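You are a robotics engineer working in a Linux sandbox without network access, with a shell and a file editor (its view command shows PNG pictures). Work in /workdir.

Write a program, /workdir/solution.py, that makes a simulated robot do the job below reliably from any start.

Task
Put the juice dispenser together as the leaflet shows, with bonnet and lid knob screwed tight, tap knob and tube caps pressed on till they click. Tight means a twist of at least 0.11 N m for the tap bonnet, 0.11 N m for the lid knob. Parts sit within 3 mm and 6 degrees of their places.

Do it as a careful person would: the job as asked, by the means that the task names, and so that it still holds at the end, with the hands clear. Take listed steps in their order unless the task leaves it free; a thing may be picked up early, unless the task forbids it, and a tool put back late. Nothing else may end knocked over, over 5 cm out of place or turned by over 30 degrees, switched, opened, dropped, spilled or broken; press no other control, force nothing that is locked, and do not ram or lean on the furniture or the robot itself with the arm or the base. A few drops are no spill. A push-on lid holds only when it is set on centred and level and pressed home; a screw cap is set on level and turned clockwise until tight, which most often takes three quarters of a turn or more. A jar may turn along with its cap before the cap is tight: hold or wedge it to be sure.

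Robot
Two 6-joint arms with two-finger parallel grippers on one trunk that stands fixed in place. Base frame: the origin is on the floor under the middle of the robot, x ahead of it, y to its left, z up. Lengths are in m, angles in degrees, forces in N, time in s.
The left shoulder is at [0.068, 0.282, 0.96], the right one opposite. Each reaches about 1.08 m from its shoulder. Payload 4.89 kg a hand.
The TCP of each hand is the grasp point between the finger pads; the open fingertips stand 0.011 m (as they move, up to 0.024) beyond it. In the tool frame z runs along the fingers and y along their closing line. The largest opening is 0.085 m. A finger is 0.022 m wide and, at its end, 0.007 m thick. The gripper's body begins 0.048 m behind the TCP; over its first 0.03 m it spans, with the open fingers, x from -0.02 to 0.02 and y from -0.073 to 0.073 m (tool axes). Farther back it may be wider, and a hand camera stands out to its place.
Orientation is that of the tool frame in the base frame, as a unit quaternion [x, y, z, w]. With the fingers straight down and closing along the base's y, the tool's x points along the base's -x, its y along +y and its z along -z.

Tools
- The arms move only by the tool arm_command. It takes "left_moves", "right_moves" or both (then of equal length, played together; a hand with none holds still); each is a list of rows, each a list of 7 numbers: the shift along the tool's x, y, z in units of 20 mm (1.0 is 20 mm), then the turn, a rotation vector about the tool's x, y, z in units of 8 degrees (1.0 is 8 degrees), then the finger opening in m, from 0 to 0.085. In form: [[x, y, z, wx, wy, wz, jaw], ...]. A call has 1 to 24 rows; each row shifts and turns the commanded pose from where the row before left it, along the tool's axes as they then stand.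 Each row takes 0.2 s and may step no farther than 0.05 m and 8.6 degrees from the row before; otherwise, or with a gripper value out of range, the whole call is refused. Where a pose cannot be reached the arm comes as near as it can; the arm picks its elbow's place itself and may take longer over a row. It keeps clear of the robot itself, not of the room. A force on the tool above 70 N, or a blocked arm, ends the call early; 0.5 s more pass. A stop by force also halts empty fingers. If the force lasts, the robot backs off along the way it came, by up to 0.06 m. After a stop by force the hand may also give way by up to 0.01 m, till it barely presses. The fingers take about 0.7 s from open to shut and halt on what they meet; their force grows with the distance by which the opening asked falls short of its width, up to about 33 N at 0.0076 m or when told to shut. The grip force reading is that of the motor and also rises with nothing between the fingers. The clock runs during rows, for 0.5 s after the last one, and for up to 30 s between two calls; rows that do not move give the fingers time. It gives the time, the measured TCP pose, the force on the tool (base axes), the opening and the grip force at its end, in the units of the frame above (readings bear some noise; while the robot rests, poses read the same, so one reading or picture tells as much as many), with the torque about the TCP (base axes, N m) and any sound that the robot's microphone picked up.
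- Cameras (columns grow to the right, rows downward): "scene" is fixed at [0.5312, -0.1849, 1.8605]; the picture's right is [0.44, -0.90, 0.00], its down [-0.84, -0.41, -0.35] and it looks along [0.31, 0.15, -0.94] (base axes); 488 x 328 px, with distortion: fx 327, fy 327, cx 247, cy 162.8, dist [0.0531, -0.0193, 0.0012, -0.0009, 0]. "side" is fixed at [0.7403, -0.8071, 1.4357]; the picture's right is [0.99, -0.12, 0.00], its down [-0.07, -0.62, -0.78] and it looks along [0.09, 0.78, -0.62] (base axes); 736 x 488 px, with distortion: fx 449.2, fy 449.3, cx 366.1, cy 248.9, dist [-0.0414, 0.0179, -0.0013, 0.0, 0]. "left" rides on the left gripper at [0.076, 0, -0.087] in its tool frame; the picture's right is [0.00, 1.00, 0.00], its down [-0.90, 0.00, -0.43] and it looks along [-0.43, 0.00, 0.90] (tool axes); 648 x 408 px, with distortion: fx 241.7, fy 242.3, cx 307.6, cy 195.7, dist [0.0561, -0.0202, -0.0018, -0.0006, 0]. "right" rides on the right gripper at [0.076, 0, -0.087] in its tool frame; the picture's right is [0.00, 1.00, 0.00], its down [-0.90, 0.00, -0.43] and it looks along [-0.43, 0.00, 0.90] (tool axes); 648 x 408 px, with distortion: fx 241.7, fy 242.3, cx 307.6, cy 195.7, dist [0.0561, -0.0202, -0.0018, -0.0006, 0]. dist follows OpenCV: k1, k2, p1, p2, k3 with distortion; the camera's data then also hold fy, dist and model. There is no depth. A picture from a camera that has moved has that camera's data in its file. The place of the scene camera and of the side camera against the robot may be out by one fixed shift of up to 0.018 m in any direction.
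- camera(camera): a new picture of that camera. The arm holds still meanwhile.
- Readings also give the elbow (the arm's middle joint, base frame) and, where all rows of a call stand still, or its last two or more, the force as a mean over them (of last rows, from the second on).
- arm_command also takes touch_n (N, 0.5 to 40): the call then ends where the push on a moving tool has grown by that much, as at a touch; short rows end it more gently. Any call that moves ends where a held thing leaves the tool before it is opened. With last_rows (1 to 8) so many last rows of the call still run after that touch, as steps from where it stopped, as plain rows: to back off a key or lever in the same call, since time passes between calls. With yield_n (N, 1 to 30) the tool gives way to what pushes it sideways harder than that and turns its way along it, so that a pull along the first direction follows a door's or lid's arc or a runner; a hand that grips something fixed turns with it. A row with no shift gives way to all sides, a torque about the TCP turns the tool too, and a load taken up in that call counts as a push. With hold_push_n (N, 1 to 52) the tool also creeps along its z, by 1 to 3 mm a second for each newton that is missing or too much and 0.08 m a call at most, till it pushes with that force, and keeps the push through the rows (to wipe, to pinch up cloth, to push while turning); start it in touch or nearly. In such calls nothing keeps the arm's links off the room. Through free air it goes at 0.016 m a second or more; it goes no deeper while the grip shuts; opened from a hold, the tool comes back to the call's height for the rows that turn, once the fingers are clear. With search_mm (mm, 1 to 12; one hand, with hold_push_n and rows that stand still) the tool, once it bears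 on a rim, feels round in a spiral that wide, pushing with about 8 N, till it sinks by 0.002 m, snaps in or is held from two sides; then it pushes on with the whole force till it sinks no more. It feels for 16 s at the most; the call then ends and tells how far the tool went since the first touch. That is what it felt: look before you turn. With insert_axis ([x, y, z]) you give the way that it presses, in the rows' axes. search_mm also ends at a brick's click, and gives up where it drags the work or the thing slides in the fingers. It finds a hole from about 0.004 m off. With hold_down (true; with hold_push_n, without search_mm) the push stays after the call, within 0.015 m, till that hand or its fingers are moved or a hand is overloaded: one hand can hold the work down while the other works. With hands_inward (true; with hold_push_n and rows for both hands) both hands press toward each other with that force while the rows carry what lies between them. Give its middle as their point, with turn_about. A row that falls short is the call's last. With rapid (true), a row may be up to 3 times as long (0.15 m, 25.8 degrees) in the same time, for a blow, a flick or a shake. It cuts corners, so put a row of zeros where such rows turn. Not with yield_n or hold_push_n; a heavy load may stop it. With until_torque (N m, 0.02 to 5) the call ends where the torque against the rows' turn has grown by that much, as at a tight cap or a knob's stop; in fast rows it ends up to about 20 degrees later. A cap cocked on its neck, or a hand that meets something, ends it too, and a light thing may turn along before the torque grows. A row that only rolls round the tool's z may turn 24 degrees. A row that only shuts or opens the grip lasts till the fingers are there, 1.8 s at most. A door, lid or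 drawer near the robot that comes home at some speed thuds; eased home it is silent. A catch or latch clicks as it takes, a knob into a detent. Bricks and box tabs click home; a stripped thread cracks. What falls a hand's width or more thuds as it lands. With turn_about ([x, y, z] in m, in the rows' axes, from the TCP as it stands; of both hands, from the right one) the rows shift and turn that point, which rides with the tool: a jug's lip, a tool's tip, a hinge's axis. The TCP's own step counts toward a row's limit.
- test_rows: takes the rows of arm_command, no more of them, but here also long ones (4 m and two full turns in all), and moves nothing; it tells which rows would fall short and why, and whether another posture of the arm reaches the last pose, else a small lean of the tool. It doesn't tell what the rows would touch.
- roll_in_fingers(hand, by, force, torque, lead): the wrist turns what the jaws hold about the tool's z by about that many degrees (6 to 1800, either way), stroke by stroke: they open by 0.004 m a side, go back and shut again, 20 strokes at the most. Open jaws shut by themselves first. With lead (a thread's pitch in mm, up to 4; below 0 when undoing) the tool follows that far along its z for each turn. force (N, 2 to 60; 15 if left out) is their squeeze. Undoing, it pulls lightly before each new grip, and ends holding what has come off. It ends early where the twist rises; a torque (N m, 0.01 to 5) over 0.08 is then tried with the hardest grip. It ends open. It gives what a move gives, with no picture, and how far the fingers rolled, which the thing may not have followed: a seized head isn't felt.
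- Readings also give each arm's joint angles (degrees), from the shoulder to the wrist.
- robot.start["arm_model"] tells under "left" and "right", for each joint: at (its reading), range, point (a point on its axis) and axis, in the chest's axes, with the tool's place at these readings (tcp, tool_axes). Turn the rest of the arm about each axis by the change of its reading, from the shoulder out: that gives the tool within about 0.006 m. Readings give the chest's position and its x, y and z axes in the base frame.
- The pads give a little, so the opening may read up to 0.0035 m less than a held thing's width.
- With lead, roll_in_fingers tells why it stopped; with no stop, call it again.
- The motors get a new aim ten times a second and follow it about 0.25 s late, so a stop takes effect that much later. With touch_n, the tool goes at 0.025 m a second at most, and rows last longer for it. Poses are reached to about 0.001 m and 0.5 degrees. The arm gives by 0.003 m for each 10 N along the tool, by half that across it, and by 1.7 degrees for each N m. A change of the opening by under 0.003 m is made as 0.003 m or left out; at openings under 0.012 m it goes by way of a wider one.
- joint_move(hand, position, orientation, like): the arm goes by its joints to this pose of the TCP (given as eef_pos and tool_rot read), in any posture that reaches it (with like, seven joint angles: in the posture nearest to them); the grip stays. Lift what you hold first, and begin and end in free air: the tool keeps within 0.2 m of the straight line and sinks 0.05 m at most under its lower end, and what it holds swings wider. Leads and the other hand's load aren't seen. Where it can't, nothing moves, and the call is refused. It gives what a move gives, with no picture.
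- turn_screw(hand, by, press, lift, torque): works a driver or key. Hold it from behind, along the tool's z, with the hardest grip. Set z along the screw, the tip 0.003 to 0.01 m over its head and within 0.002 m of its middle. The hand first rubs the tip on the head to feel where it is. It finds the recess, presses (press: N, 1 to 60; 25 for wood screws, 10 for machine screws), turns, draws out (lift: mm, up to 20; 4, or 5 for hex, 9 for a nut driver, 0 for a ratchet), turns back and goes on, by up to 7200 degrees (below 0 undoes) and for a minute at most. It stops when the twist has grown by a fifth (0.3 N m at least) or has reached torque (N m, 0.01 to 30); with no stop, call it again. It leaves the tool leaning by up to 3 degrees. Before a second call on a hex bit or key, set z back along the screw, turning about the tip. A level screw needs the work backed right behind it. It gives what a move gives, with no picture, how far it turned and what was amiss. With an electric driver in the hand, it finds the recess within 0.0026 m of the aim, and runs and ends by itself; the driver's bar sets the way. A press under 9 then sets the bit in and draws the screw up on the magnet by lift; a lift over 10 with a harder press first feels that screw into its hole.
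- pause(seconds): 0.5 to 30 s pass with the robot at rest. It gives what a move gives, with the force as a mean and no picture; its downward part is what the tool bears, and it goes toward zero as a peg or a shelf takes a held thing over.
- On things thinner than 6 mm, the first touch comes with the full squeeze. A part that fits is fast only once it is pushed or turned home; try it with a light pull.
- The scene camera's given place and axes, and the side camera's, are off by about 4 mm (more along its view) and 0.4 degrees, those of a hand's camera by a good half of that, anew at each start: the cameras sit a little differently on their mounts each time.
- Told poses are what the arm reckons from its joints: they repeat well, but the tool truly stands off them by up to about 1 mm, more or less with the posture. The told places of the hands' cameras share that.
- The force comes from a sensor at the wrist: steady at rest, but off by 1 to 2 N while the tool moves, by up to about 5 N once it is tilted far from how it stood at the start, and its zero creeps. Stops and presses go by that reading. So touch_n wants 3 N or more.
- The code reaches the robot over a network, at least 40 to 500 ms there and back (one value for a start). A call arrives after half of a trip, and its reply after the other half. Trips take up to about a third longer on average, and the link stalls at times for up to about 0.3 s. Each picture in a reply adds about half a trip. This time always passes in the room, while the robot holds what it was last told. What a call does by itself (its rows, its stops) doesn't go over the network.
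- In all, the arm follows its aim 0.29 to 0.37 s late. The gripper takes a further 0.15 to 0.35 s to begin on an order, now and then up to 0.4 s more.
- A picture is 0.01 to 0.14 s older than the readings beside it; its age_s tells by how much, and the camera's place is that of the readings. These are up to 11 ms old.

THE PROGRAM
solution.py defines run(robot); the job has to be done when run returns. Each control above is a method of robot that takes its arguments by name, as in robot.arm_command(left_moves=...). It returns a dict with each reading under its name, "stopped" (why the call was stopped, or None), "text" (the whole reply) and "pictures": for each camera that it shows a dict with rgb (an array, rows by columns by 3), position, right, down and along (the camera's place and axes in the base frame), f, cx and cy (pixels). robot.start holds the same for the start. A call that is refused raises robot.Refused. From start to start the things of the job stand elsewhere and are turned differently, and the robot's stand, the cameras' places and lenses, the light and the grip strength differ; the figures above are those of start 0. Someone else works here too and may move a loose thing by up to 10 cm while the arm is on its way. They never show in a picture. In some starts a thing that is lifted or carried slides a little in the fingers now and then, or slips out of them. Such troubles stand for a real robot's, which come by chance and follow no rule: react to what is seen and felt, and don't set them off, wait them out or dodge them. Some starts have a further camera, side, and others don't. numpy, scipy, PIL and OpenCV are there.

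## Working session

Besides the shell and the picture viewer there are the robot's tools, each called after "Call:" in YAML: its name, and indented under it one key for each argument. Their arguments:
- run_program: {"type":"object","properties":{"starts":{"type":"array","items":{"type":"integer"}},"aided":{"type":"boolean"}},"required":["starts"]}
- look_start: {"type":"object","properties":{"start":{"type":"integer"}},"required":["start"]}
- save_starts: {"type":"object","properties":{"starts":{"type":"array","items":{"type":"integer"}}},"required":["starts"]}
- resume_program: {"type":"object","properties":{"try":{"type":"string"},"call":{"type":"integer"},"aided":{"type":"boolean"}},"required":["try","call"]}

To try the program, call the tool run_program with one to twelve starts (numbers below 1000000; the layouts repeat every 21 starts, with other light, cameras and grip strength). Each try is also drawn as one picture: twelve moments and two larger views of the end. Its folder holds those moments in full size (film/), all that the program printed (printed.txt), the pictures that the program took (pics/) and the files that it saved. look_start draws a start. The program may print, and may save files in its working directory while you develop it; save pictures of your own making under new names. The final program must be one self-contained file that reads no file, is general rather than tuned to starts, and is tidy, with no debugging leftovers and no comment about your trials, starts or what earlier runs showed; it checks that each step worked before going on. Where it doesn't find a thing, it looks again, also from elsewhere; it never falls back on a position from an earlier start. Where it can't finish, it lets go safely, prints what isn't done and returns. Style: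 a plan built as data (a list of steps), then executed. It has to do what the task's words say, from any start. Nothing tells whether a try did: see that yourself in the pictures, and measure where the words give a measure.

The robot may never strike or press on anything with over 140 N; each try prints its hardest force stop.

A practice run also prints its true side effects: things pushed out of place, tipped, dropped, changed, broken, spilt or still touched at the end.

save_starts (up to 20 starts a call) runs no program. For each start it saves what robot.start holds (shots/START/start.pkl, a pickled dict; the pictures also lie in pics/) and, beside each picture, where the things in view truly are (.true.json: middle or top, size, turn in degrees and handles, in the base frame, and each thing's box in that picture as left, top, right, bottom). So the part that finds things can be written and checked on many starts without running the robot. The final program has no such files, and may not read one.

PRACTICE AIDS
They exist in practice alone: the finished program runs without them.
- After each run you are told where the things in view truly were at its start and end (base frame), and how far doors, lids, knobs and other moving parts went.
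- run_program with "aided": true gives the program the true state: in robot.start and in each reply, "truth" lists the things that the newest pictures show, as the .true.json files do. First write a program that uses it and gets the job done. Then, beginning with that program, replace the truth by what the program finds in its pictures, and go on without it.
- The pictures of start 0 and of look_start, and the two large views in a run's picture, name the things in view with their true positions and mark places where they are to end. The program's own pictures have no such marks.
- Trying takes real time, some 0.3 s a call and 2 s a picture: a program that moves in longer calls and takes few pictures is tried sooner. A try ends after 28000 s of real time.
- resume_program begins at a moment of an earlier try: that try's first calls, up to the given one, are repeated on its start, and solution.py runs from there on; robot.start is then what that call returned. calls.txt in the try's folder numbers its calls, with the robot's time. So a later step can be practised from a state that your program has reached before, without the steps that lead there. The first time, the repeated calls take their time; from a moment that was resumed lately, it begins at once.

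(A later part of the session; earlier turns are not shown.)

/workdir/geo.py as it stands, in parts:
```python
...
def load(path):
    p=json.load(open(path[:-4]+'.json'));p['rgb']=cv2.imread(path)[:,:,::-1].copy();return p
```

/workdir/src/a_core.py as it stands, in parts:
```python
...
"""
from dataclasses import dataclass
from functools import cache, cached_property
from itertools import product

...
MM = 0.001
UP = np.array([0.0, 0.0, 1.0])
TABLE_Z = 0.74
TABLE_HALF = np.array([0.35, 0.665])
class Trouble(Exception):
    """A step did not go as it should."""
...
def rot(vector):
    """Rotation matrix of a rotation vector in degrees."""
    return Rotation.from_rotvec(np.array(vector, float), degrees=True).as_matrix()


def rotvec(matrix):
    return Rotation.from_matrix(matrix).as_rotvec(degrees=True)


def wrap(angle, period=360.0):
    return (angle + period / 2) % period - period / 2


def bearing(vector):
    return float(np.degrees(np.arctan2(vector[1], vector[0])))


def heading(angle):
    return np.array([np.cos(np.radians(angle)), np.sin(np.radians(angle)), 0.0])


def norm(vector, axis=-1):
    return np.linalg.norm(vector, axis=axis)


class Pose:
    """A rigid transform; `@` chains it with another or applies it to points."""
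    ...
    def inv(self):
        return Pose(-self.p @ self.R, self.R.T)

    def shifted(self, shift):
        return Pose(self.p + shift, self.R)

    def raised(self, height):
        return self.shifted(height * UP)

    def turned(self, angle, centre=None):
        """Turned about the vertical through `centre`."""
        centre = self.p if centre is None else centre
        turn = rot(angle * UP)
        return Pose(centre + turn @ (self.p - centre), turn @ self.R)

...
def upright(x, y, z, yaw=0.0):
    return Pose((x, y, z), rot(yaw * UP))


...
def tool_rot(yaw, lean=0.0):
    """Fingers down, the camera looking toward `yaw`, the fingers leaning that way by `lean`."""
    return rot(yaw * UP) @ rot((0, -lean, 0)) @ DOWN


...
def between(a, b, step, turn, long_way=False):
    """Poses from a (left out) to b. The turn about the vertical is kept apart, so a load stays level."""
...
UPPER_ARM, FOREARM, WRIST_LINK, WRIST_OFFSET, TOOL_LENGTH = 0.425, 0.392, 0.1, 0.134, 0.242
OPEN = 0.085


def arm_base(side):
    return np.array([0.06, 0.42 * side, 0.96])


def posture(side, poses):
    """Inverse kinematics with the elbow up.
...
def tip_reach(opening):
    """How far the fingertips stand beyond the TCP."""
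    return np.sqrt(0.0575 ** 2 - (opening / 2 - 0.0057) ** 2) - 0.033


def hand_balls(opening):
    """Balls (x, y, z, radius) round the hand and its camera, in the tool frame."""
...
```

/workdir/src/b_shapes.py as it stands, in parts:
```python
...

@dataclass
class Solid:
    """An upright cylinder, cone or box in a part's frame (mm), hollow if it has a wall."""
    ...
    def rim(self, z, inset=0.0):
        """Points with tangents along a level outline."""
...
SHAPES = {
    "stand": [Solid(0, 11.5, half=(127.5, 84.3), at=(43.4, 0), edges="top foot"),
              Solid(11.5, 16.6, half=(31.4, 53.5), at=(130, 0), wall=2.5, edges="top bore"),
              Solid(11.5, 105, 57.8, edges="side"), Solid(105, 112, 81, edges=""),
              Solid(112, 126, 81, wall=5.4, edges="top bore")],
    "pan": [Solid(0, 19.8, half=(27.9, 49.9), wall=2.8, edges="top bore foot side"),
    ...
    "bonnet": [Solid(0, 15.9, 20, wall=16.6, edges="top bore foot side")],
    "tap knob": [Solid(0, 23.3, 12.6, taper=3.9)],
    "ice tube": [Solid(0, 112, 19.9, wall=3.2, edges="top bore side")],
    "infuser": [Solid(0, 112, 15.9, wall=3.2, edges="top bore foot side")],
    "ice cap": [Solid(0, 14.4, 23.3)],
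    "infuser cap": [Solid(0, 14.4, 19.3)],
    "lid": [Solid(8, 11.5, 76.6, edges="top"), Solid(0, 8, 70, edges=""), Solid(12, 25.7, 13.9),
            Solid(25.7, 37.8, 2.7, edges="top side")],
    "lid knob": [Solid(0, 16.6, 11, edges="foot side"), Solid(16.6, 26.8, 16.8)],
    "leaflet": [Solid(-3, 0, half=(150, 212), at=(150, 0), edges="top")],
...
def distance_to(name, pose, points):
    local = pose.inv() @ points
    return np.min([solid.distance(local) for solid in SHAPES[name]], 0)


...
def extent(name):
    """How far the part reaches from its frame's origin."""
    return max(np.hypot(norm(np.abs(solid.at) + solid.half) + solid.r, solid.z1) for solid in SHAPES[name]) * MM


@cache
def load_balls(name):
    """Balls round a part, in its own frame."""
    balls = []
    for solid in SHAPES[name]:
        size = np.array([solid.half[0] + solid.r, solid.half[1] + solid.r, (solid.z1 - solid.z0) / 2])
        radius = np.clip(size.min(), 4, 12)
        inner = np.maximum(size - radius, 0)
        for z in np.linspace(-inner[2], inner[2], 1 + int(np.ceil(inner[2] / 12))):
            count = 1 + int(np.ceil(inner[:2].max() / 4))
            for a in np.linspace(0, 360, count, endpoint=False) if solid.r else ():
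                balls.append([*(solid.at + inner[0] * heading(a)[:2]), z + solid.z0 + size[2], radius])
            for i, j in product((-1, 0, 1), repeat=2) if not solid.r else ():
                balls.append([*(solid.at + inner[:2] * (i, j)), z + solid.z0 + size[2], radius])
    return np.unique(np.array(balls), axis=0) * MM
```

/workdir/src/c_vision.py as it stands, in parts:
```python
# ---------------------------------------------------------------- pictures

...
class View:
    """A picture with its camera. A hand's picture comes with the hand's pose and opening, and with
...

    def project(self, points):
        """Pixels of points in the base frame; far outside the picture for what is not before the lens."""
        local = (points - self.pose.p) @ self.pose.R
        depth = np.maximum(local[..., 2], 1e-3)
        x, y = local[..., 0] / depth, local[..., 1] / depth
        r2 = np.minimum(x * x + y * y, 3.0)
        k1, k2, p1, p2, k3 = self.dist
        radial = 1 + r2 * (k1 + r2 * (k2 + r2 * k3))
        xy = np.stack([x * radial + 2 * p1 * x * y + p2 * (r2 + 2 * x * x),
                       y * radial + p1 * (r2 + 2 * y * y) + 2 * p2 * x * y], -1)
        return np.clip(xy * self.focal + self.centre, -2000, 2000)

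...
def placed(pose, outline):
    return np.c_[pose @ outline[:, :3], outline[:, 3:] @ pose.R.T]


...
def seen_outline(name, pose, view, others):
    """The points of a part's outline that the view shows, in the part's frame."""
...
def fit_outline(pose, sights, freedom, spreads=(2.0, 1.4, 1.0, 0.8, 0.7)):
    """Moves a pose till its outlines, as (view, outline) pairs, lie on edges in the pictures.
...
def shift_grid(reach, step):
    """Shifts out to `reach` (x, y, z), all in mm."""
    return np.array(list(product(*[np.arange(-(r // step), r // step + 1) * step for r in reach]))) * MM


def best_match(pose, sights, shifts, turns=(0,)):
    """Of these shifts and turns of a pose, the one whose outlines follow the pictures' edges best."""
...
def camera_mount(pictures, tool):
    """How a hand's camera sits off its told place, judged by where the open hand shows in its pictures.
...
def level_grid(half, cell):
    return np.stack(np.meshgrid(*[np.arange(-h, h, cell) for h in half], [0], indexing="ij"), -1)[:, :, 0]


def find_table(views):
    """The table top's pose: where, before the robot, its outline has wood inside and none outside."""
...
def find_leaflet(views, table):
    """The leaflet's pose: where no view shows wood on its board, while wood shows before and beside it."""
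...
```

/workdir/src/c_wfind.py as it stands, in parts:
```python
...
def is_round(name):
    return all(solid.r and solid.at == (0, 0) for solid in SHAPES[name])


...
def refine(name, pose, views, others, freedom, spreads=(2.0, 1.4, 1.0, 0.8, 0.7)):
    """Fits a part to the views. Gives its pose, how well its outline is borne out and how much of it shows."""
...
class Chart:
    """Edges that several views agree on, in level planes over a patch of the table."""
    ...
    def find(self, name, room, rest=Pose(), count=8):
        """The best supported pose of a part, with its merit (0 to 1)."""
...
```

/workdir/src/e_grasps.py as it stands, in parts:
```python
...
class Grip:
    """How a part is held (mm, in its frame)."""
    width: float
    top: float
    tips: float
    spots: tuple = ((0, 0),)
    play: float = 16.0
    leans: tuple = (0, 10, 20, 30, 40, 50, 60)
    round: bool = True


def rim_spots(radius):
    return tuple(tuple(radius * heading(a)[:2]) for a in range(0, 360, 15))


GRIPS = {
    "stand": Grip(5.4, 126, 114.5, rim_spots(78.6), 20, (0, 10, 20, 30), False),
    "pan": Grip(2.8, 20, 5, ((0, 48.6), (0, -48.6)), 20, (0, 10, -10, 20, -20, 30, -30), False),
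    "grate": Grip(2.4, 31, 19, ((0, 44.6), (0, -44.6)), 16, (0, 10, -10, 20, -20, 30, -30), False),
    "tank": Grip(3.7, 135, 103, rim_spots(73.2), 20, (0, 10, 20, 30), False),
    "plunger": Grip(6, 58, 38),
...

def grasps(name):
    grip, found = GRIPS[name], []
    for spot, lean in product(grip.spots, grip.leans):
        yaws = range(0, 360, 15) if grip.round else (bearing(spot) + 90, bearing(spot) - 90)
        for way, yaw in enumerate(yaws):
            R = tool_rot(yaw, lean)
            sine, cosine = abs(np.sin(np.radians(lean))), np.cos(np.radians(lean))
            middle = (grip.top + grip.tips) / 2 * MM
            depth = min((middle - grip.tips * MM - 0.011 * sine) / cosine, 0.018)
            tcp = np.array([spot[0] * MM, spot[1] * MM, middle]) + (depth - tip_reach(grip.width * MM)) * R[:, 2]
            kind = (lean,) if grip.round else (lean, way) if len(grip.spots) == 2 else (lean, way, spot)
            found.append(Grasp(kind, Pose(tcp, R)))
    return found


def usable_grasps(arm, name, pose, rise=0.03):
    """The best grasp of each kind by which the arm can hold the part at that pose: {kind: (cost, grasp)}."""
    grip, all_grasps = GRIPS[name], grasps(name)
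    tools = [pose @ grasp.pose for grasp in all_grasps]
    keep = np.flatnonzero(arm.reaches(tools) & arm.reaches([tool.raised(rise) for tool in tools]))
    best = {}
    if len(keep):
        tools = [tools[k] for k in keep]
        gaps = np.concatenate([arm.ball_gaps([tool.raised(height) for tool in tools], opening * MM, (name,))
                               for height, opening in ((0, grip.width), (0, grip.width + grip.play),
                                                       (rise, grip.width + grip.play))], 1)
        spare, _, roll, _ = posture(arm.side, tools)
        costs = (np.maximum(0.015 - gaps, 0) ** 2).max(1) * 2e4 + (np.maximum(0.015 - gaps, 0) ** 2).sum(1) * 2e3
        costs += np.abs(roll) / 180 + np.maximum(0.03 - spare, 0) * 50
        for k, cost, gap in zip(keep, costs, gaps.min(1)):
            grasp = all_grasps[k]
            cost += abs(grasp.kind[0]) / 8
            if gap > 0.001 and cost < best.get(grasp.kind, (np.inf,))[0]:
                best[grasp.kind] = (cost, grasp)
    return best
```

View /workdir/v/a.png

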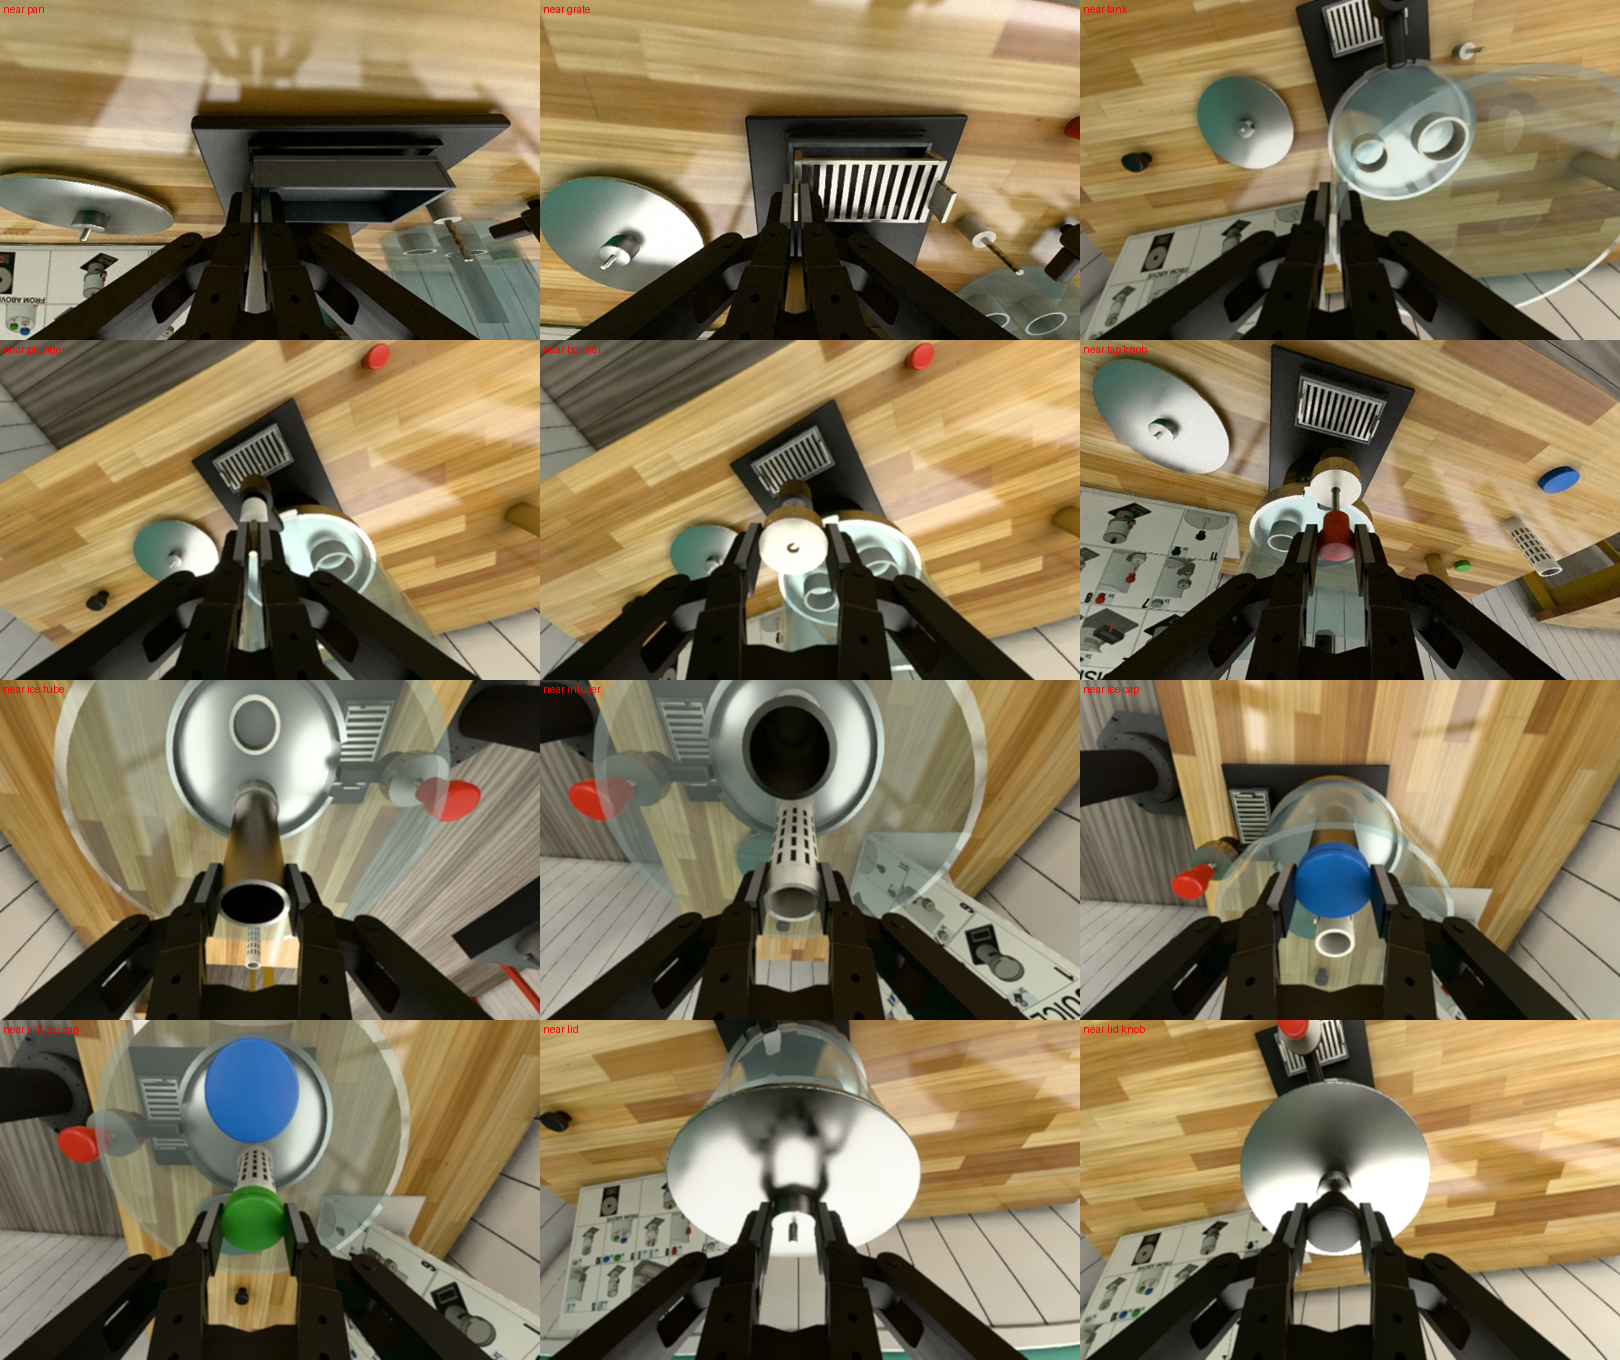

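```bash
cd /workdir && cp -r src src_old && cat > src/d_motion.py <<'E'
# ---------------------------------------------------------------- the room and the arms

class Room:
    """Where the table and the things on it are, and which parts sit on which."""

    def __init__(self, table):
        self.table = table
        self.things = {}
        self.hosts = {}

    def without(self, *names):
        return {name: pose for name, pose in self.things.items() if name not in names}

    def move(self, name, pose):
        """Notes a thing's new pose; the parts that sit on it go along."""
        for part, host in self.hosts.items():
            if host == name:
                self.move(part, pose @ self.things[name].inv() @ self.things[part])
        self.things[name] = pose

    @contextmanager
    def imagined(self):
        """Whatever is changed within is undone afterwards."""
        real = self.things, self.hosts
        self.things, self.hosts = dict(self.things), dict(self.hosts)
        try:
            yield
        finally:
            self.things, self.hosts = real

    def holds(self, points, margin=0.0):
        """Whether the points lie over the table."""
        return bool((np.abs((self.table.inv() @ points)[..., :2]) < TABLE_HALF - margin).all())

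    def fits(self, name, pose):
        """Whether the part could be there: clear of the others, and not inside the tank."""
        in_tank = name != "tank" and "tank" in self.things and norm(self.things["tank"].p - pose.p) < 0.075
        return not in_tank and self.clearance(balls_round(name, pose), ("table", "leaflet", name)).min() > -0.008

    def clearance(self, balls, skip=()):
        """For each ball, the gap to the nearest of table, walls and things."""
        centres, radii = balls[..., :3], balls[..., 3]
        local = self.table.inv() @ centres
        gap = np.minimum(TABLE_HALF[0] + 0.02 - local[..., 0], TABLE_HALF[1] + 0.24 + local[..., 1])
        if "table" not in skip:
            gap = np.minimum(gap, local[..., 2])
        for name, pose in self.things.items():
            if name not in skip:
                near = norm(centres - pose.p) < extent(name) + radii + 0.1
                gap[near] = np.minimum(gap[near], distance_to(name, pose, centres[near]))
        return gap - radii

    def skyline(self, *skip):
        """A height above every part, wherever it may have been moved to."""
        tops = [pose.p[2] + GRIPS[name].top * MM for name, pose in self.without("leaflet", *skip).items()]
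        return max([TABLE_Z + GRIPS["tank"].top * MM, *tops]) + 0.015


def apart(first, second):
    """Gaps between each posture of one arm and each of the other, both given as rows of balls."""
    a, b = first[:, None, -19:, None], second[None, :, None, -19:]
    return (norm(a[..., :3] - b[..., :3]) - a[..., 3] - b[..., 3]).min((2, 3))


class Arm:
    def __init__(self, robot, name, room):
        self.robot, self.name, self.room = robot, name, room
        self.side = 1 if name == "left" else -1
        self.home = self.station = Pose((0.42, 0.33 * self.side, 1.08), tool_rot(0))
        self.other = None
        self.mount = None
        self.jaw = OPEN
        self.load, self.in_hand = None, None
        self.clicks = 0
        self.read(robot.start)
        self.aim = self.pose

    def read(self, reply):
        self.stopped = reply.get("stopped")
        self.pose = Pose(reply[self.name + "_eef_pos"], Rotation.from_quat(reply[self.name + "_tool_rot"]).as_matrix())
        self.force = np.array(reply[self.name + "_contact_force"], float)
        self.torque = np.array(reply[self.name + "_torque"], float)
        self.width = reply[self.name + "_gripper_width"]
        self.clicks += bool(re.search("heard.*(snap|click)", reply.get("text", "")))
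        if self.load:
            self.room.things[self.load] = self.pose @ self.in_hand

    def send(self, rows, **options):
        """Plays rows and keeps track of the commanded pose. Tells why they were stopped, if they were."""
        moves = {self.name + "_moves": [[float(v) for v in (*row, self.jaw)] for row in rows]}
        self.read(self.robot.arm_command(**moves, **options))
        for row in rows:
            self.aim = self.aim @ Pose(0.02 * np.array(row[:3]), rot(8 * np.array(row[3:])))
        off, turn = self.pose.p - self.aim.p, rotvec(self.pose.R @ self.aim.R.T)
        share = 1.0 if self.stopped or norm(off) > 0.001 or norm(turn) > 0.6 else 0.3
        self.aim = Pose(self.aim.p + share * off, rot(share * turn) @ self.aim.R)
        return self.stopped

    def follow(self, poses, **options):
        for k in range(0, len(poses), 24):
            steps = [a.inv() @ b for a, b in zip([self.aim] + poses[k:], poses[k:k + 24])]
            if self.send([[*step.p / 0.02, *rotvec(step.R) / 8] for step in steps], **options):
                break
        return self.stopped

    def line(self, goal, step=0.02):
        if self.follow(between(self.aim, goal, step, 8)):
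            raise Trouble(f"the {self.name} arm was stopped: {self.stopped}")

    def feel(self, goal, force):
        """Goes slowly toward the goal. Tells whether it met something."""
        return bool(self.follow(between(self.aim, goal, 0.003 if force < 5 else 0.01, 8), touch_n=force))

    def set_jaw(self, opening):
        if opening != self.jaw:
            self.jaw = opening
            self.send([STILL] * 2)
            self.aim = self.pose

    def picture(self):
        self.read(self.robot.pause(seconds=0.5))
        self.aim = self.pose
        return self.robot.camera(camera=self.name)["pictures"][self.name]

    def look(self):
        return View(self.picture(), self.pose, self.width, self.mount)

    def reaches(self, poses, spare=0.008):
        reach, bend, roll, _ = posture(self.side, poses)
        return (reach > spare) & (np.abs(roll) < 170) & (bend > 20) & (bend < 160)

    def balls(self, poses, opening, loaded=False):
        """For each pose, balls round the load, the hand and the arm."""
        balls = hand_balls(opening)
        if loaded:
            balls = np.vstack([balls_round(self.load, self.in_hand), balls])
        hand = np.array([np.c_[pose @ balls[:, :3], balls[:, 3]] for pose in poses])
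        return np.concatenate([hand, posture(self.side, poses)[3]], 1)

    def ball_gaps(self, poses, opening, skip=(), loaded=False):
        balls = self.balls(poses, opening, loaded)
        to_other = apart(balls, self.other.balls([self.other.station], OPEN))[:, 0] - 0.03
        return np.c_[self.room.clearance(balls, skip), to_other]

    def gaps(self, poses):
        """For each pose, the smallest gap between the arm as it is now and anything else."""
        return self.ball_gaps(poses, max(self.jaw, self.width), (self.load,), bool(self.load)).min(1)

    def within_reach(self, pose, height):
        """The pose at that height at least, drawn toward the shoulder as far as it needs to be."""
        if pose.p[2] >= height:
            return pose
        inward = heading(bearing(arm_base(self.side) - pose.p))
        tries = [Pose((*pose.p[:2], height) + d * inward, pose.R) for d in np.arange(0, 0.3, 0.005)]
        return tries[int(np.argmax(self.reaches(tries, 0.005)))]

    def route(self, goal, margin=0.02):
        """Legs of a free way to the goal: up, across above all parts, and down. None if there is none."""
        start = self.aim
        ends = self.gaps([start, goal]) - 0.003
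        balls = self.balls([start, goal], max(self.jaw, self.width), bool(self.load))
        hang = ([start.p[2], goal.p[2]] - (balls[..., 2] - balls[..., 3]).min(1)).max()
        for detour, height in product((0, 0.2), self.room.skyline(self.load) + hang + np.arange(0, 0.25, 0.02)):
            stops = [start, self.within_reach(start, height), self.within_reach(goal, height), goal]
            if detour:
                stops[2:2] = [stop.shifted(detour * heading(bearing(arm_base(self.side) - stop.p))) for stop in stops[1:3]]
            legs = []
            for a, b in zip(stops, stops[1:]):
                for long_way in (False, True):
                    poses = between(a, b, 0.015, 6, long_way)
                    if np.abs(np.diff(posture(self.side, [a] + poses)[2])).max() < 90:
                        break
                at = np.array([pose.p for pose in poses])
                wanted = np.min([np.full(len(at), margin), ends[0] + 0.1 * np.maximum(norm(at - start.p) - 0.1, 0),
                                 ends[1] + 0.1 * np.maximum(norm(at - goal.p) - 0.1, 0)], 0)
                if (posture(self.side, poses)[0] < 0.001).any() or (self.gaps(poses) < wanted).any():
                    break
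                legs.append((b, long_way) if a is not b else None)
            else:
                return legs
        return None

    def travel(self, goal):
        if self.other.station is self.other.home and goal is not self.home:
            self.other.park()
        legs = self.route(goal)
        if legs is None:
            raise Trouble(f"the {self.name} arm finds no free way")
        for stop, long_way in filter(None, legs[:-1]):
            if self.follow(between(self.aim, stop, 0.04, 8.3, long_way)):
                raise Trouble(f"the {self.name} arm was stopped on its way: {self.stopped}")
        if legs[-1] and self.feel(goal, 8):
            raise Trouble(f"the {self.name} arm was stopped on its way down: {self.stopped}")

    def park(self):
        if norm(self.pose.p - self.home.p) > 0.02:
            self.travel(self.home)


E
python3 - <<'E'
s=open('src/a_core.py').read()
s=s.replace("from dataclasses","import re\nfrom contextlib import contextmanager\nfrom dataclasses")
s=s.replace("OPEN = 0.085\n","OPEN = 0.085\nSTILL = (0, 0, 0, 0, 0, 0)\n")
open('src/a_core.py','w').write(s)
s=open('src/b_shapes.py').read()
s=s.replace("def load_balls(name)","def own_balls(name)")
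s=s.rstrip('\n')+'''


def balls_round(name, pose):
    return np.c_[pose @ own_balls(name)[:, :3], own_balls(name)[:, 3]]


def gap_between(name, pose, other, other_pose):
    balls = balls_round(name, pose)
    return (distance_to(other, other_pose, balls[:, :3]) - balls[:, 3]).min()


'''
open('src/b_shapes.py','w').write(s)
s=open('src/e_grasps.py').read()
s=s.replace('Grip(2.8, 20, 5,','Grip(2.8, 20, 8,').replace("def grasps(name):","@cache\ndef grasps(name):")
s=s.replace('''    round: bool = True

''','''    round: bool = True

    @property
    def opening(self):
        return (self.width + self.play) * MM

    @property
    def standoff(self):
        """How far above its grasp the hand looks at the part."""
        return (self.top - self.tips + 25) * MM

''')
open('src/e_grasps.py','w').write(s)
E
cat > src/f_plan.py <<'E'
# ---------------------------------------------------------------- the plan

@dataclass
class Seat:
    """Where a part belongs on its host (mm). Its heights above that place: `entry`, where it meets the host
    if it misses; `loose`, where it lies till it is fastened; `hover`, from where it goes straight down."""
    host: str
    at: tuple
    entry: float
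    hover: float
    loose: float = 0.0


SEATS = {
    "pan": Seat("stand", (130, 0, 12), entry=5, hover=40),
    "grate": Seat("pan", (0, 0, 4), entry=16, hover=50),
    "tank": Seat("stand", (0, 0, 112), entry=14, hover=45),
    "plunger": Seat("tank", (125, 0, 16), entry=30, hover=60),
    "bonnet": Seat("plunger", (0, 0, 18), entry=40, hover=75, loose=11),
    "tap knob": Seat("plunger", (0, 0, 48), entry=10, hover=45, loose=1),
    "ice tube": Seat("tank", (0, -34, 4), entry=17, hover=150),
    "infuser": Seat("tank", (0, 36, 4), entry=17, hover=150),
    "ice cap": Seat("ice tube", (0, 0, 103), entry=9, hover=55, loose=1),
    "infuser cap": Seat("infuser", (0, 0, 103), entry=9, hover=55, loose=1),
    "lid": Seat("tank", (0, 0, 127), entry=8, hover=55),
    "lid knob": Seat("lid", (0, 0, 26), entry=12, hover=45, loose=3),
}


@dataclass
class Step:
    """An action of the job on a part. `push` (N) bears on a part while it is screwed on;
    `steady` is what the other hand holds down meanwhile."""
    action: str
    part: str
    push: float = 0.0
    steady: str = ""

    def __str__(self):
        return f"{self.action} the {self.part}"


PLAN = [
    Step("position", "stand"),
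    Step("place", "pan"),
    Step("place", "grate"),
    Step("place", "tank"),
    Step("place", "plunger"),
    Step("place", "bonnet"),
    Step("screw", "bonnet", push=3),
    Step("place", "tap knob"),
    Step("press", "tap knob", steady="tank"),
    Step("straighten", "tank"),
    Step("place", "ice tube"),
    Step("place", "infuser"),
    Step("place", "ice cap"),
    Step("press", "ice cap"),
    Step("place", "infuser cap"),
    Step("press", "infuser cap"),
    Step("place", "lid"),
    Step("place", "lid knob"),
    Step("screw", "lid knob", push=15),
]


@dataclass
class Carry:
    """A way to take a part by one grasp and put it at `goal` by another of the same kind."""
    cost: float
    arm: Arm
    take: Pose
    put: Pose
    goal: Pose


def cheapest(carries):
    return min(filter(None, carries), key=lambda carry: carry.cost, default=None)


class Planner:
    """Works out which arm does what from where. It moves nothing."""

    def __init__(self, room, arms):
        self.room, self.arms = room, arms

    def seat(self, name):
        host = self.room.things[SEATS[name].host]
        return upright(*host @ (np.array(SEATS[name].at) * MM), host.yaw)

    def holds(self, name, pose, rise=0.0):
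        """The grasps by which a part can be held at that pose: {(arm, kind): (cost, grasp)}."""
        rise = max(rise, GRIPS[name].standoff)
        return {(arm, kind): found for arm in self.arms for kind, found in usable_grasps(arm, name, pose, rise).items()}

    @staticmethod
    def carry(takes, puts, goal):
        return cheapest(Carry(takes[key][0] + puts[key][0], key[0], takes[key][1].pose, puts[key][1].pose, goal)
                        for key in takes if key in puts)

    def free_places(self, name, stand_poses=()):
        """Poses on the table where the part has room, the handiest first."""
        radius = max(norm(solid.half) + solid.r for solid in SHAPES[name]) * MM
        spots = self.room.table @ level_grid(TABLE_HALF - radius - 0.04, 0.02).reshape(-1, 3)
        balls = np.stack([np.c_[spots + height * UP, np.full(len(spots), radius)] for height in (0.01, 0.06, 0.13)])
        gap = self.room.clearance(balls, ("table", name)).min(0)
        for pose in stand_poses:
            gap = np.minimum(gap, distance_to("stand", pose, balls[..., :3]).min(0) - radius)
        reach = np.sort([norm((spots - arm_base(arm.side))[:, :2]) for arm in self.arms], 0)
        cost = np.maximum(reach - [[0.75], [0.85]], 0).sum(0) + 3 * np.maximum(0.08 - gap, 0) + 0.1 * reach[1]
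        cost[gap < 0.025] = np.inf
        while np.isfinite(cost.min()):
            spot = spots[cost.argmin()]
            cost[norm(spots - spot) < 0.06] = np.inf
            for yaw in (0,) if GRIPS[name].round else range(0, 360 if name == "tank" else 180, 45):
                pose = upright(*spot, self.room.things["stand"].yaw + yaw)
                gaps = [gap_between(name, pose, "stand", other) for other in stand_poses]
                if min(*gaps, *self.room.clearance(balls_round(name, pose), ("table", name))) > 0.02:
                    yield pose

    def next_carry(self, name):
        """The carry that brings a part to its seat or, if that is awkward, to a place from where it is easier."""
        seat = self.seat(name)
        takes, puts = self.holds(name, self.room.things[name]), self.holds(name, seat, SEATS[name].hover * MM)
        if not takes or not puts:
            raise Trouble(f"no hand can get at the {name}" + ("'s seat" if takes else ""))
        best = self.carry(takes, puts, seat)
        least = sum(min(cost for cost, _ in holds.values()) for holds in (takes, puts)) + RELAY_COST
        for pose in islice(self.free_places(name), 40):
            if best and best.cost < least + 4:
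                break
            holds = self.holds(name, pose)
            first, second = self.carry(takes, holds, pose), self.carry(holds, puts, seat)
            if first:
                first.cost += RELAY_COST + (second.cost if second else 100)
                best = cheapest([best, first])
        if not best:
            raise Trouble(f"the {name} cannot be carried anywhere")
        return best

    def carry_aside(self, name, takes, stand_poses=()):
        """The carry that brings a part to a free place on the table."""
        carries = (self.carry(takes, self.holds(name, pose), pose) for pose in self.free_places(name, stand_poses))
        best = cheapest(islice(filter(None, carries), 6))
        if not best:
            raise Trouble(f"there is no free place for the {name}")
        return best

    def upright_yaws(self, arm, name, tcp, opening, gap):
        """The longest run of yaws at which the hand, fingers down, is free at that place and can come from above."""
        yaws = np.arange(0, 360, 3)
        tools = [Pose(tcp, tool_rot(yaw)) for yaw in yaws]
        free = arm.reaches(tools) & arm.reaches([tool.raised(0.06) for tool in tools])
        free &= arm.ball_gaps(tools, opening, (name, SEATS[name].host)).min(1) > gap
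        yaws, free = np.roll(yaws, -free.argmin()), np.roll(free, -free.argmin())
        return np.unwrap(max(np.split(yaws, np.flatnonzero(~free)), key=len)[1:], period=360)

    def stroke(self, name):
        """How to screw a part: the arm, its pose where a stroke begins and the stroke's angle. None if none can."""
        tcp = self.seat(name) @ grasps(name)[0].pose.p + 0.004 * UP
        runs = {arm: self.upright_yaws(arm, name, tcp, GRIPS[name].opening, 0.003) for arm in self.arms}
        arm = max(runs, key=lambda arm: min(len(runs[arm]), 50) - 10 * norm(tcp - arm_base(arm.side)))
        if len(runs[arm]) < 12:
            return None
        angle = min(np.ptp(runs[arm]), 120)
        return arm, Pose(tcp, tool_rot(runs[arm].mean() + angle / 2)), angle

    def pressing(self, step):
        """How to press a part: the arm, its pose at the touch, and the other hand's grasp. None if none can."""
        top = self.seat(step.part).p + (GRIPS[step.part].top * MM + tip_reach(0)) * UP
        ways = []
        for arm in self.arms:
            tools = [Pose(top, tool_rot(yaw)) for yaw in self.upright_yaws(arm, step.part, top, 0, 0.004)[::4]]
            if not tools:
                continue
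            costs = crowding(arm.ball_gaps(tools, 0, (step.part,))) + strain(arm, tools)
            if not step.steady:
                ways += [(cost, arm, tool, None) for cost, tool in zip(costs, tools)]
                continue
            held = self.room.things[step.steady]
            for grasp_cost, grasp in usable_grasps(arm.other, step.steady, held, GRIPS[step.steady].standoff).values():
                lever = norm((held @ grasp.pose.p - top)[:2])
                gaps = apart(arm.other.balls([held @ grasp.pose], OPEN), arm.balls(tools + [t.raised(0.1) for t in tools], OPEN))
                ways += [(cost + grasp_cost - 100 * min(gap, 0.09) - 150 * lever, arm, tool, grasp.pose)
                         for cost, tool, gap in zip(costs, tools, gaps.reshape(2, -1).min(0)) if gap > 0.04 and lever > 0.17]
        return min(ways, key=lambda way: way[0])[1:] if ways else None

    def in_the_way(self, way, steps):
        """The loose parts that have to make room if the stand is slid along these poses and the steps are done there.

        None if the steps cannot be done there.
        """
        room = self.room
        with room.imagined():
            movers = [name for name, pose in room.without("stand", "leaflet", *room.hosts).items()
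                      if any(gap_between(name, pose, "stand", other) < 0.02 for other in way[1:])]
            room.things = room.without(*movers)
            room.move("stand", way[-1])
            for step in steps:
                if step.action == "place":
                    if not self.holds(step.part, self.seat(step.part), SEATS[step.part].hover * MM):
                        return None
                    if step.part not in movers and not self.holds(step.part, room.things[step.part]):
                        movers.append(step.part)
                    room.things[step.part] = self.seat(step.part)
                elif step.action == "screw" and not self.stroke(step.part):
                    return None
                elif step.action == "press" and not self.pressing(step):
                    return None
        return movers

    def site(self, steps):
        """The shortest slide of the stand to where both arms can do the steps: its poses and the parts in the way."""
        stand = self.room.things["stand"]
        tried = []
        for shift in sorted(shift_grid((320, 320, 0), 10), key=norm):
            goal = stand.shifted(shift)
            axis, tap = ([norm((goal @ point - arm_base(arm.side))[:2]) for arm in self.arms]
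                         for point in ((0, 0, 0), np.array(SEATS["plunger"].at) * MM))
            spare = min(0.83 - min(axis), 0.92 - max(axis), 0.87 - min(tap))
            if spare < (0.012 if shift.any() else 0) or any(norm(shift - other) < 0.025 for other in tried):
                continue
            way = [stand.shifted(share * shift) for share in np.linspace(0, 1, 1 + int(np.ceil(norm(shift) / 0.02)))]
            if shift.any() and not (self.room.holds(balls_round("stand", goal)[:, :3], 0.02) and
                                    gap_between("stand", goal, "leaflet", self.room.things["leaflet"]) > 0.02):
                continue
            movers = self.in_the_way(way, steps)
            if movers is not None:
                return way, movers
            tried.append(shift)
            if len(tried) == 30:
                break
        raise Trouble("there is no place where both arms can work on the stand")


E
python3 - <<'E'
s=open('src/e_grasps.py').read()
i=s.index('def usable_grasps')
s=s[:i]+'''def crowding(gaps):
    """A cost for each row of gaps round the hand."""
    lack = np.maximum(0.015 - gaps, 0) ** 2
    return 2e4 * lack.max(1) + 2e3 * lack.sum(1)


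def strain(arm, tools):
    """A cost for each pose, by how near it is to the arm's limits."""
    spare, _, roll, _ = posture(arm.side, tools)
    return np.abs(roll) / 180 + 50 * np.maximum(0.03 - spare, 0)


def usable_grasps(arm, name, pose, rise):
    """The best grasp of each kind by which the arm can hold the part at that pose: {kind: (cost, grasp)}."""
    grip, all_grasps = GRIPS[name], grasps(name)
    tools = [pose @ grasp.pose for grasp in all_grasps]
    keep = np.flatnonzero(arm.reaches(tools) & arm.reaches([tool.raised(rise) for tool in tools]))
    best = {}
    if len(keep):
        tools = [tools[k] for k in keep]
        gaps = np.hstack([arm.ball_gaps([tool.raised(height) for tool in tools], opening, (name,))
                          for height, opening in ((0, grip.width * MM), (0, grip.opening), (0.02, grip.opening))])
        for k, cost, gap in zip(keep, crowding(gaps) + strain(arm, tools), gaps.min(1)):
            grasp = all_grasps[k]
            cost += abs(grasp.kind[0]) / 8
            if gap > 0.001 and cost < best.get(grasp.kind, (np.inf,))[0]:
                best[grasp.kind] = (cost, grasp)
    return best


'''
open('src/e_grasps.py','w').write(s)
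s=open('src/a_core.py').read()
s=s.replace("from itertools import product","from itertools import islice, product")
open('src/a_core.py','w').write(s)
s=open('src/f_plan.py').read()
s=s.replace('''@dataclass
class Carry''','''RELAY_COST = 6.0


@dataclass
class Carry''').replace("]\n\n\nRELAY","]\n\nRELAY")
open('src/f_plan.py','w').write(s)
E
cat > src/g_job.py <<'E'
# ---------------------------------------------------------------- the job

# Where each hand looks from: x and y in the table's frame (y toward its own side), and its turn.
SURVEY = [(-0.30, 0.42, 0), (-0.30, 0.13, 0), (-0.10, 0.12, 0), (-0.08, 0.22, -70), (-0.08, 0.40, 0), (-0.08, 0.42, 70)]
SEARCH_ORDER = ["stand", "tank", "lid", "ice tube", "pan", "grate", "infuser", "ice cap", "infuser cap", "tap knob",
                "lid knob", "bonnet", "plunger"]
# How far a part that carries others may shift (mm) and tilt or turn in its seat.
PLAY = {"pan": (1, 1, 0.2, 0, 0, 1), "plunger": (0.4, 0.4, 0.2, 1, 1, 0), "ice tube": (0.4, 0.4, 0.2, 1, 1, 0),
        "infuser": (0.4, 0.4, 0.2, 1, 1, 0)}
# Offsets at which a part is tried if it does not enter.
PECKS = [0.7 * MM * ring * heading(60 * k / max(ring, 1)) for ring in range(4) for k in range(max(6 * ring, 1))]
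SNUG, TIGHT = 0.15, 0.28
HARDEST_PRESS = 50.0
ATTEMPTS = 5


class Job:
    def __init__(self, robot):
        self.robot = robot
        self.room = Room(None)
        self.arms = [Arm(robot, name, self.room) for name in ("left", "right")]
        self.arms[0].other, self.arms[1].other = self.arms[::-1]
        self.planner = Planner(self.room, self.arms)
        self.todo = list(PLAN)
        self.surveys = 0
        self.clicked = set()

    # ---- looking

    def scene(self):
        for arm in self.arms:
            arm.park()
        return View(self.robot.camera(camera="scene")["pictures"]["scene"])

    def sweep(self, arm):
        """Views of the arm's half of the table, from a little elsewhere each time."""
        table, shots = self.room.table, []
        arm.set_jaw(OPEN)
        for x, y, yaw in SURVEY:
            at = table @ (x, y * arm.side, 0.29) + min(self.surveys, 1) * 0.05 * heading(140 * self.surveys)
            across = heading(bearing(at - arm_base(arm.side)) - 90)
            poses = [Pose(at + rise * UP, rot(lean * across) @ tool_rot(table.yaw + yaw * arm.side))
                     for rise in (0, 0.05) for lean in range(0, 50, 4)]
            usable = arm.reaches(poses, 0.015) & (arm.gaps(poses) > 0.025)
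            if usable.any() and arm.route(poses[usable.argmax()]):
                arm.travel(poses[usable.argmax()])
                shots.append((arm.picture(), arm.pose))
        if not shots:
            raise Trouble(f"the {arm.name} hand cannot look over the table")
        arm.mount = arm.mount or camera_mount([picture for picture, _ in shots], arm.pose)
        return [View(picture, tool, OPEN, arm.mount) for picture, tool in shots]

    def survey(self):
        """Looks over the whole table and finds everything that is not yet built in."""
        room, overviews = self.room, []
        if "leaflet" not in room.things:
            pictures = self.robot.start["pictures"]
            overviews = [View(pictures["scene"])] + [View(pictures[arm.name], arm.pose) for arm in self.arms]
            room.table = find_table(overviews)
            overviews.append(self.scene())
            room.table = find_table(overviews)
        views = [view for arm in self.arms for view in self.sweep(arm)]
        self.surveys += 1
        if overviews:
            room.table = find_table(views + overviews)
            room.things["leaflet"] = find_leaflet(views + overviews[-1:], room.table)
        chart = Chart(views, room.table, TABLE_HALF + 0.03)
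        loose = [name for name in SEARCH_ORDER if name not in room.hosts]
        room.things = room.without(*loose[1:])
        for name in loose:
            pose, merit = chart.find(name, room)
            if merit < 0.4:
                raise Trouble(f"the {name} is not to be seen")
            room.move(name, pose)

    def spot(self, view, name, reach=(8, 8, 0), freedom=None):
        """Finds a part near where it is thought to be (reach: mm). Tells how far off that was."""
        before, others = self.room.things[name], self.room.without(name)
        turns = (0,) if is_round(name) and before.tilt < 20 else np.arange(-6, 6.1, 1.5)
        sights = [(view, seen_outline(name, before, view, others))]
        support = 0.0
        if len(sights[0][1]) >= 8:
            pose = best_match(before, sights, shift_grid(reach, 0.7), turns)
            pose, support, _ = refine(name, pose, [view], others, freedom or (3, 3, 0.4, 0, 0, turns[-1]), (1.4, 1.0, 0.8, 0.7))
        if support < 0.35:
            raise Trouble(f"the {name} is not where it was")
        self.room.move(name, pose)
        return norm(pose.p - before.p)

    def spot_host(self, view, name):
        """Finds the part that this one is to sit on, by way of the larger part under that."""
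        host = SEATS[name].host
        if host in PLAY:
            self.spot(view, SEATS[host].host)
            self.room.move(host, self.planner.seat(host))
            self.spot(view, host, (0, 0, 0), PLAY[host])
        else:
            self.spot(view, host)

    def spot_load(self, arm, view):
        """Finds the held part between the fingers. Tells how far it has slid."""
        view, down = view.from_hand(), -UP @ arm.pose.R
        pinch = Pose((0, 0, 0.012))
        sights = [(view, placed(pinch.inv() @ arm.in_hand, seen_outline(arm.load, arm.in_hand, view, {})))]
        grip = GRIPS[arm.load]
        pose = best_match(pinch, sights, np.arange(-2, grip.top - grip.tips, 0.5)[:, None] * MM * down)
        pose, support = fit_outline(pose, sights, (0.3, 0.1, 0.3, 0.3 if grip.round else 2, 2, 0.1 if grip.round else 1))
        if support[0].mean() < 0.3:
            raise Trouble(f"the {arm.load} does not sit right in the fingers")
        arm.in_hand = pose @ pinch.inv() @ arm.in_hand
        self.room.things[arm.load] = arm.pose @ arm.in_hand
        return (pose.p - pinch.p) @ down

    def check_seat(self, arm, name, height=0.0):
        """Makes sure that a part sits in its seat, that much above it at the most (mm)."""
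        view = arm.look()
        host = SEATS[name].host
        self.spot(view, SEATS[host].host if host in PLAY else host)
        self.spot(view, name, (0, 0, 8), (0.5, 0.5, 2, 1, 1, 0 if is_round(name) else 2))
        off = self.planner.seat(name).inv() @ self.room.things[name]
        if norm(off.p[:2]) > 3 * MM or off.p[2] > (height + 2.5) * MM or off.tilt > 4:
            raise Trouble(f"the {name} does not sit in its place")

    # ---- handling

    def take(self, arm, name, grasp):
        """Looks at a part from just above and grips it."""
        grip = GRIPS[name]
        arm.set_jaw(grip.opening)
        arm.travel((self.room.things[name] @ grasp).raised(grip.standoff))
        for _ in range(3):
            if self.spot(arm.look(), name) < 0.003:
                break
            arm.line((self.room.things[name] @ grasp).raised(grip.standoff))
        else:
            raise Trouble(f"the {name} does not stay in one place")
        tool = self.room.things[name] @ grasp
        arm.line(tool.raised(grip.standoff - 0.015))
        if arm.feel(tool, 5) and arm.pose.p[2] - tool.p[2] > 0.003:
            raise Trouble(f"the fingers met something at the {name}")
        in_hand = arm.pose.inv() @ self.room.things[name]
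        arm.set_jaw(0.0)
        if not max(grip.width - 4, 1) < arm.width / MM < grip.width + 3:
            raise Trouble(f"the fingers did not get hold of the {name}")
        return in_hand.shifted((0, -(in_hand @ grasp.p)[1], 0))

    def pick(self, name, carry):
        """Takes and lifts a part, and makes sure that it sits well in the fingers."""
        arm = carry.arm
        arm.in_hand = self.take(arm, name, carry.take) @ carry.take @ carry.put.inv()
        arm.load = name
        arm.line(arm.aim.raised(0.025), 0.01)
        before = arm.in_hand
        slide = self.spot_load(arm, arm.look())
        if slide > 0.004 or (before.inv() @ arm.in_hand).tilt > 5:
            arm.feel(arm.aim.raised(-0.028), 4)
            self.let_go(arm, name)
            raise Trouble(f"the {name} slid in the fingers")

    def let_go(self, arm, name):
        arm.load = None
        arm.set_jaw(GRIPS[name].opening)
        arm.line(arm.within_reach(arm.aim, arm.aim.p[2] + GRIPS[name].standoff), 0.01)

    def put_down(self, arm, goal):
        """Sets the load on the table."""
        name = arm.load
        arm.travel((goal @ arm.in_hand.inv()).raised(0.03))
        if not arm.feel((goal @ arm.in_hand.inv()).raised(-0.006), 4):
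            raise Trouble(f"the {name} did not meet the table")
        self.let_go(arm, name)
        self.room.things[name] = goal

    def insert(self, arm):
        """Lowers the load into its seat, trying round about if it meets the rim."""
        seat = SEATS[arm.load]
        tool = self.planner.seat(arm.load) @ arm.in_hand.inv()
        arm.line(tool.raised(arm.aim.p[2] - tool.p[2]))
        if arm.feel(tool.raised((seat.entry + 4) * MM), 5):
            raise Trouble(f"the {arm.load} met something above its seat")
        for offset in PECKS:
            above = tool.shifted(offset).raised((seat.entry + 2) * MM)
            arm.line(above)
            arm.feel(tool.shifted(offset).raised((seat.loose - 6) * MM), 3)
            if (arm.pose.p - tool.p)[2] < min(seat.loose + 5, (seat.entry + seat.loose) / 2) * MM:
                return
            arm.line(above)
        raise Trouble(f"the {arm.load} does not enter its seat")

    # ---- the steps

    def position(self, step):
        """Slides the stand, if need be, to where both arms can work on it."""
        for _ in range(4):
            way, movers = self.planner.site(self.todo)
            for name in movers:
                carry = self.planner.carry_aside(name, self.planner.holds(name, self.room.things[name]), way)
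                self.pick(name, carry)
                self.put_down(carry.arm, carry.goal)
            if len(way) == 1:
                return
            takes, middle = self.planner.holds(step.part, way[0]), np.array([*SHAPES[step.part][0].at, 0]) * MM
            along = heading(bearing(way[0].inv() @ way[-1].p))
            takes = {key: (cost + 100 * abs(np.cross(grasp.pose.p - middle, along)[2]), grasp)
                     for key, (cost, grasp) in takes.items()}
            carry = self.planner.carry(takes, self.planner.holds(step.part, way[-1]), way[-1])
            if not carry:
                raise Trouble("no hand can slide the stand")
            self.take(carry.arm, step.part, carry.take)
            blocked = carry.arm.feel(carry.arm.aim.shifted((way[-1].p - self.room.things[step.part].p) * (1, 1, 0)), 25)
            self.let_go(carry.arm, step.part)
            self.room.move(step.part, way[-1])
            if blocked:
                raise Trouble("the stand does not slide")
            self.spot(carry.arm.look(), step.part, (15, 15, 0))
        raise Trouble("the stand does not come to its place")

    def place(self, step):
        name, seat = step.part, SEATS[step.part]
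        for _ in range(4):
            carry = self.planner.next_carry(name)
            self.pick(name, carry)
            if norm(carry.goal.p - self.planner.seat(name).p) < 0.001:
                break
            self.put_down(carry.arm, carry.goal)
        else:
            raise Trouble(f"the {name} cannot be brought to its seat")
        arm, clicks = carry.arm, carry.arm.clicks
        arm.travel((carry.goal @ carry.put).raised(seat.hover * MM))
        view = arm.look()
        self.spot_load(arm, view)
        self.spot_host(view, name)
        self.insert(arm)
        self.let_go(arm, name)
        self.check_seat(arm, name, seat.loose + 1)
        self.room.hosts[name] = seat.host
        if arm.clicks > clicks:
            self.clicked.add(name)

    def screw(self, step):
        name, grip = step.part, GRIPS[step.part]
        stroke = self.planner.stroke(name)
        if not stroke:
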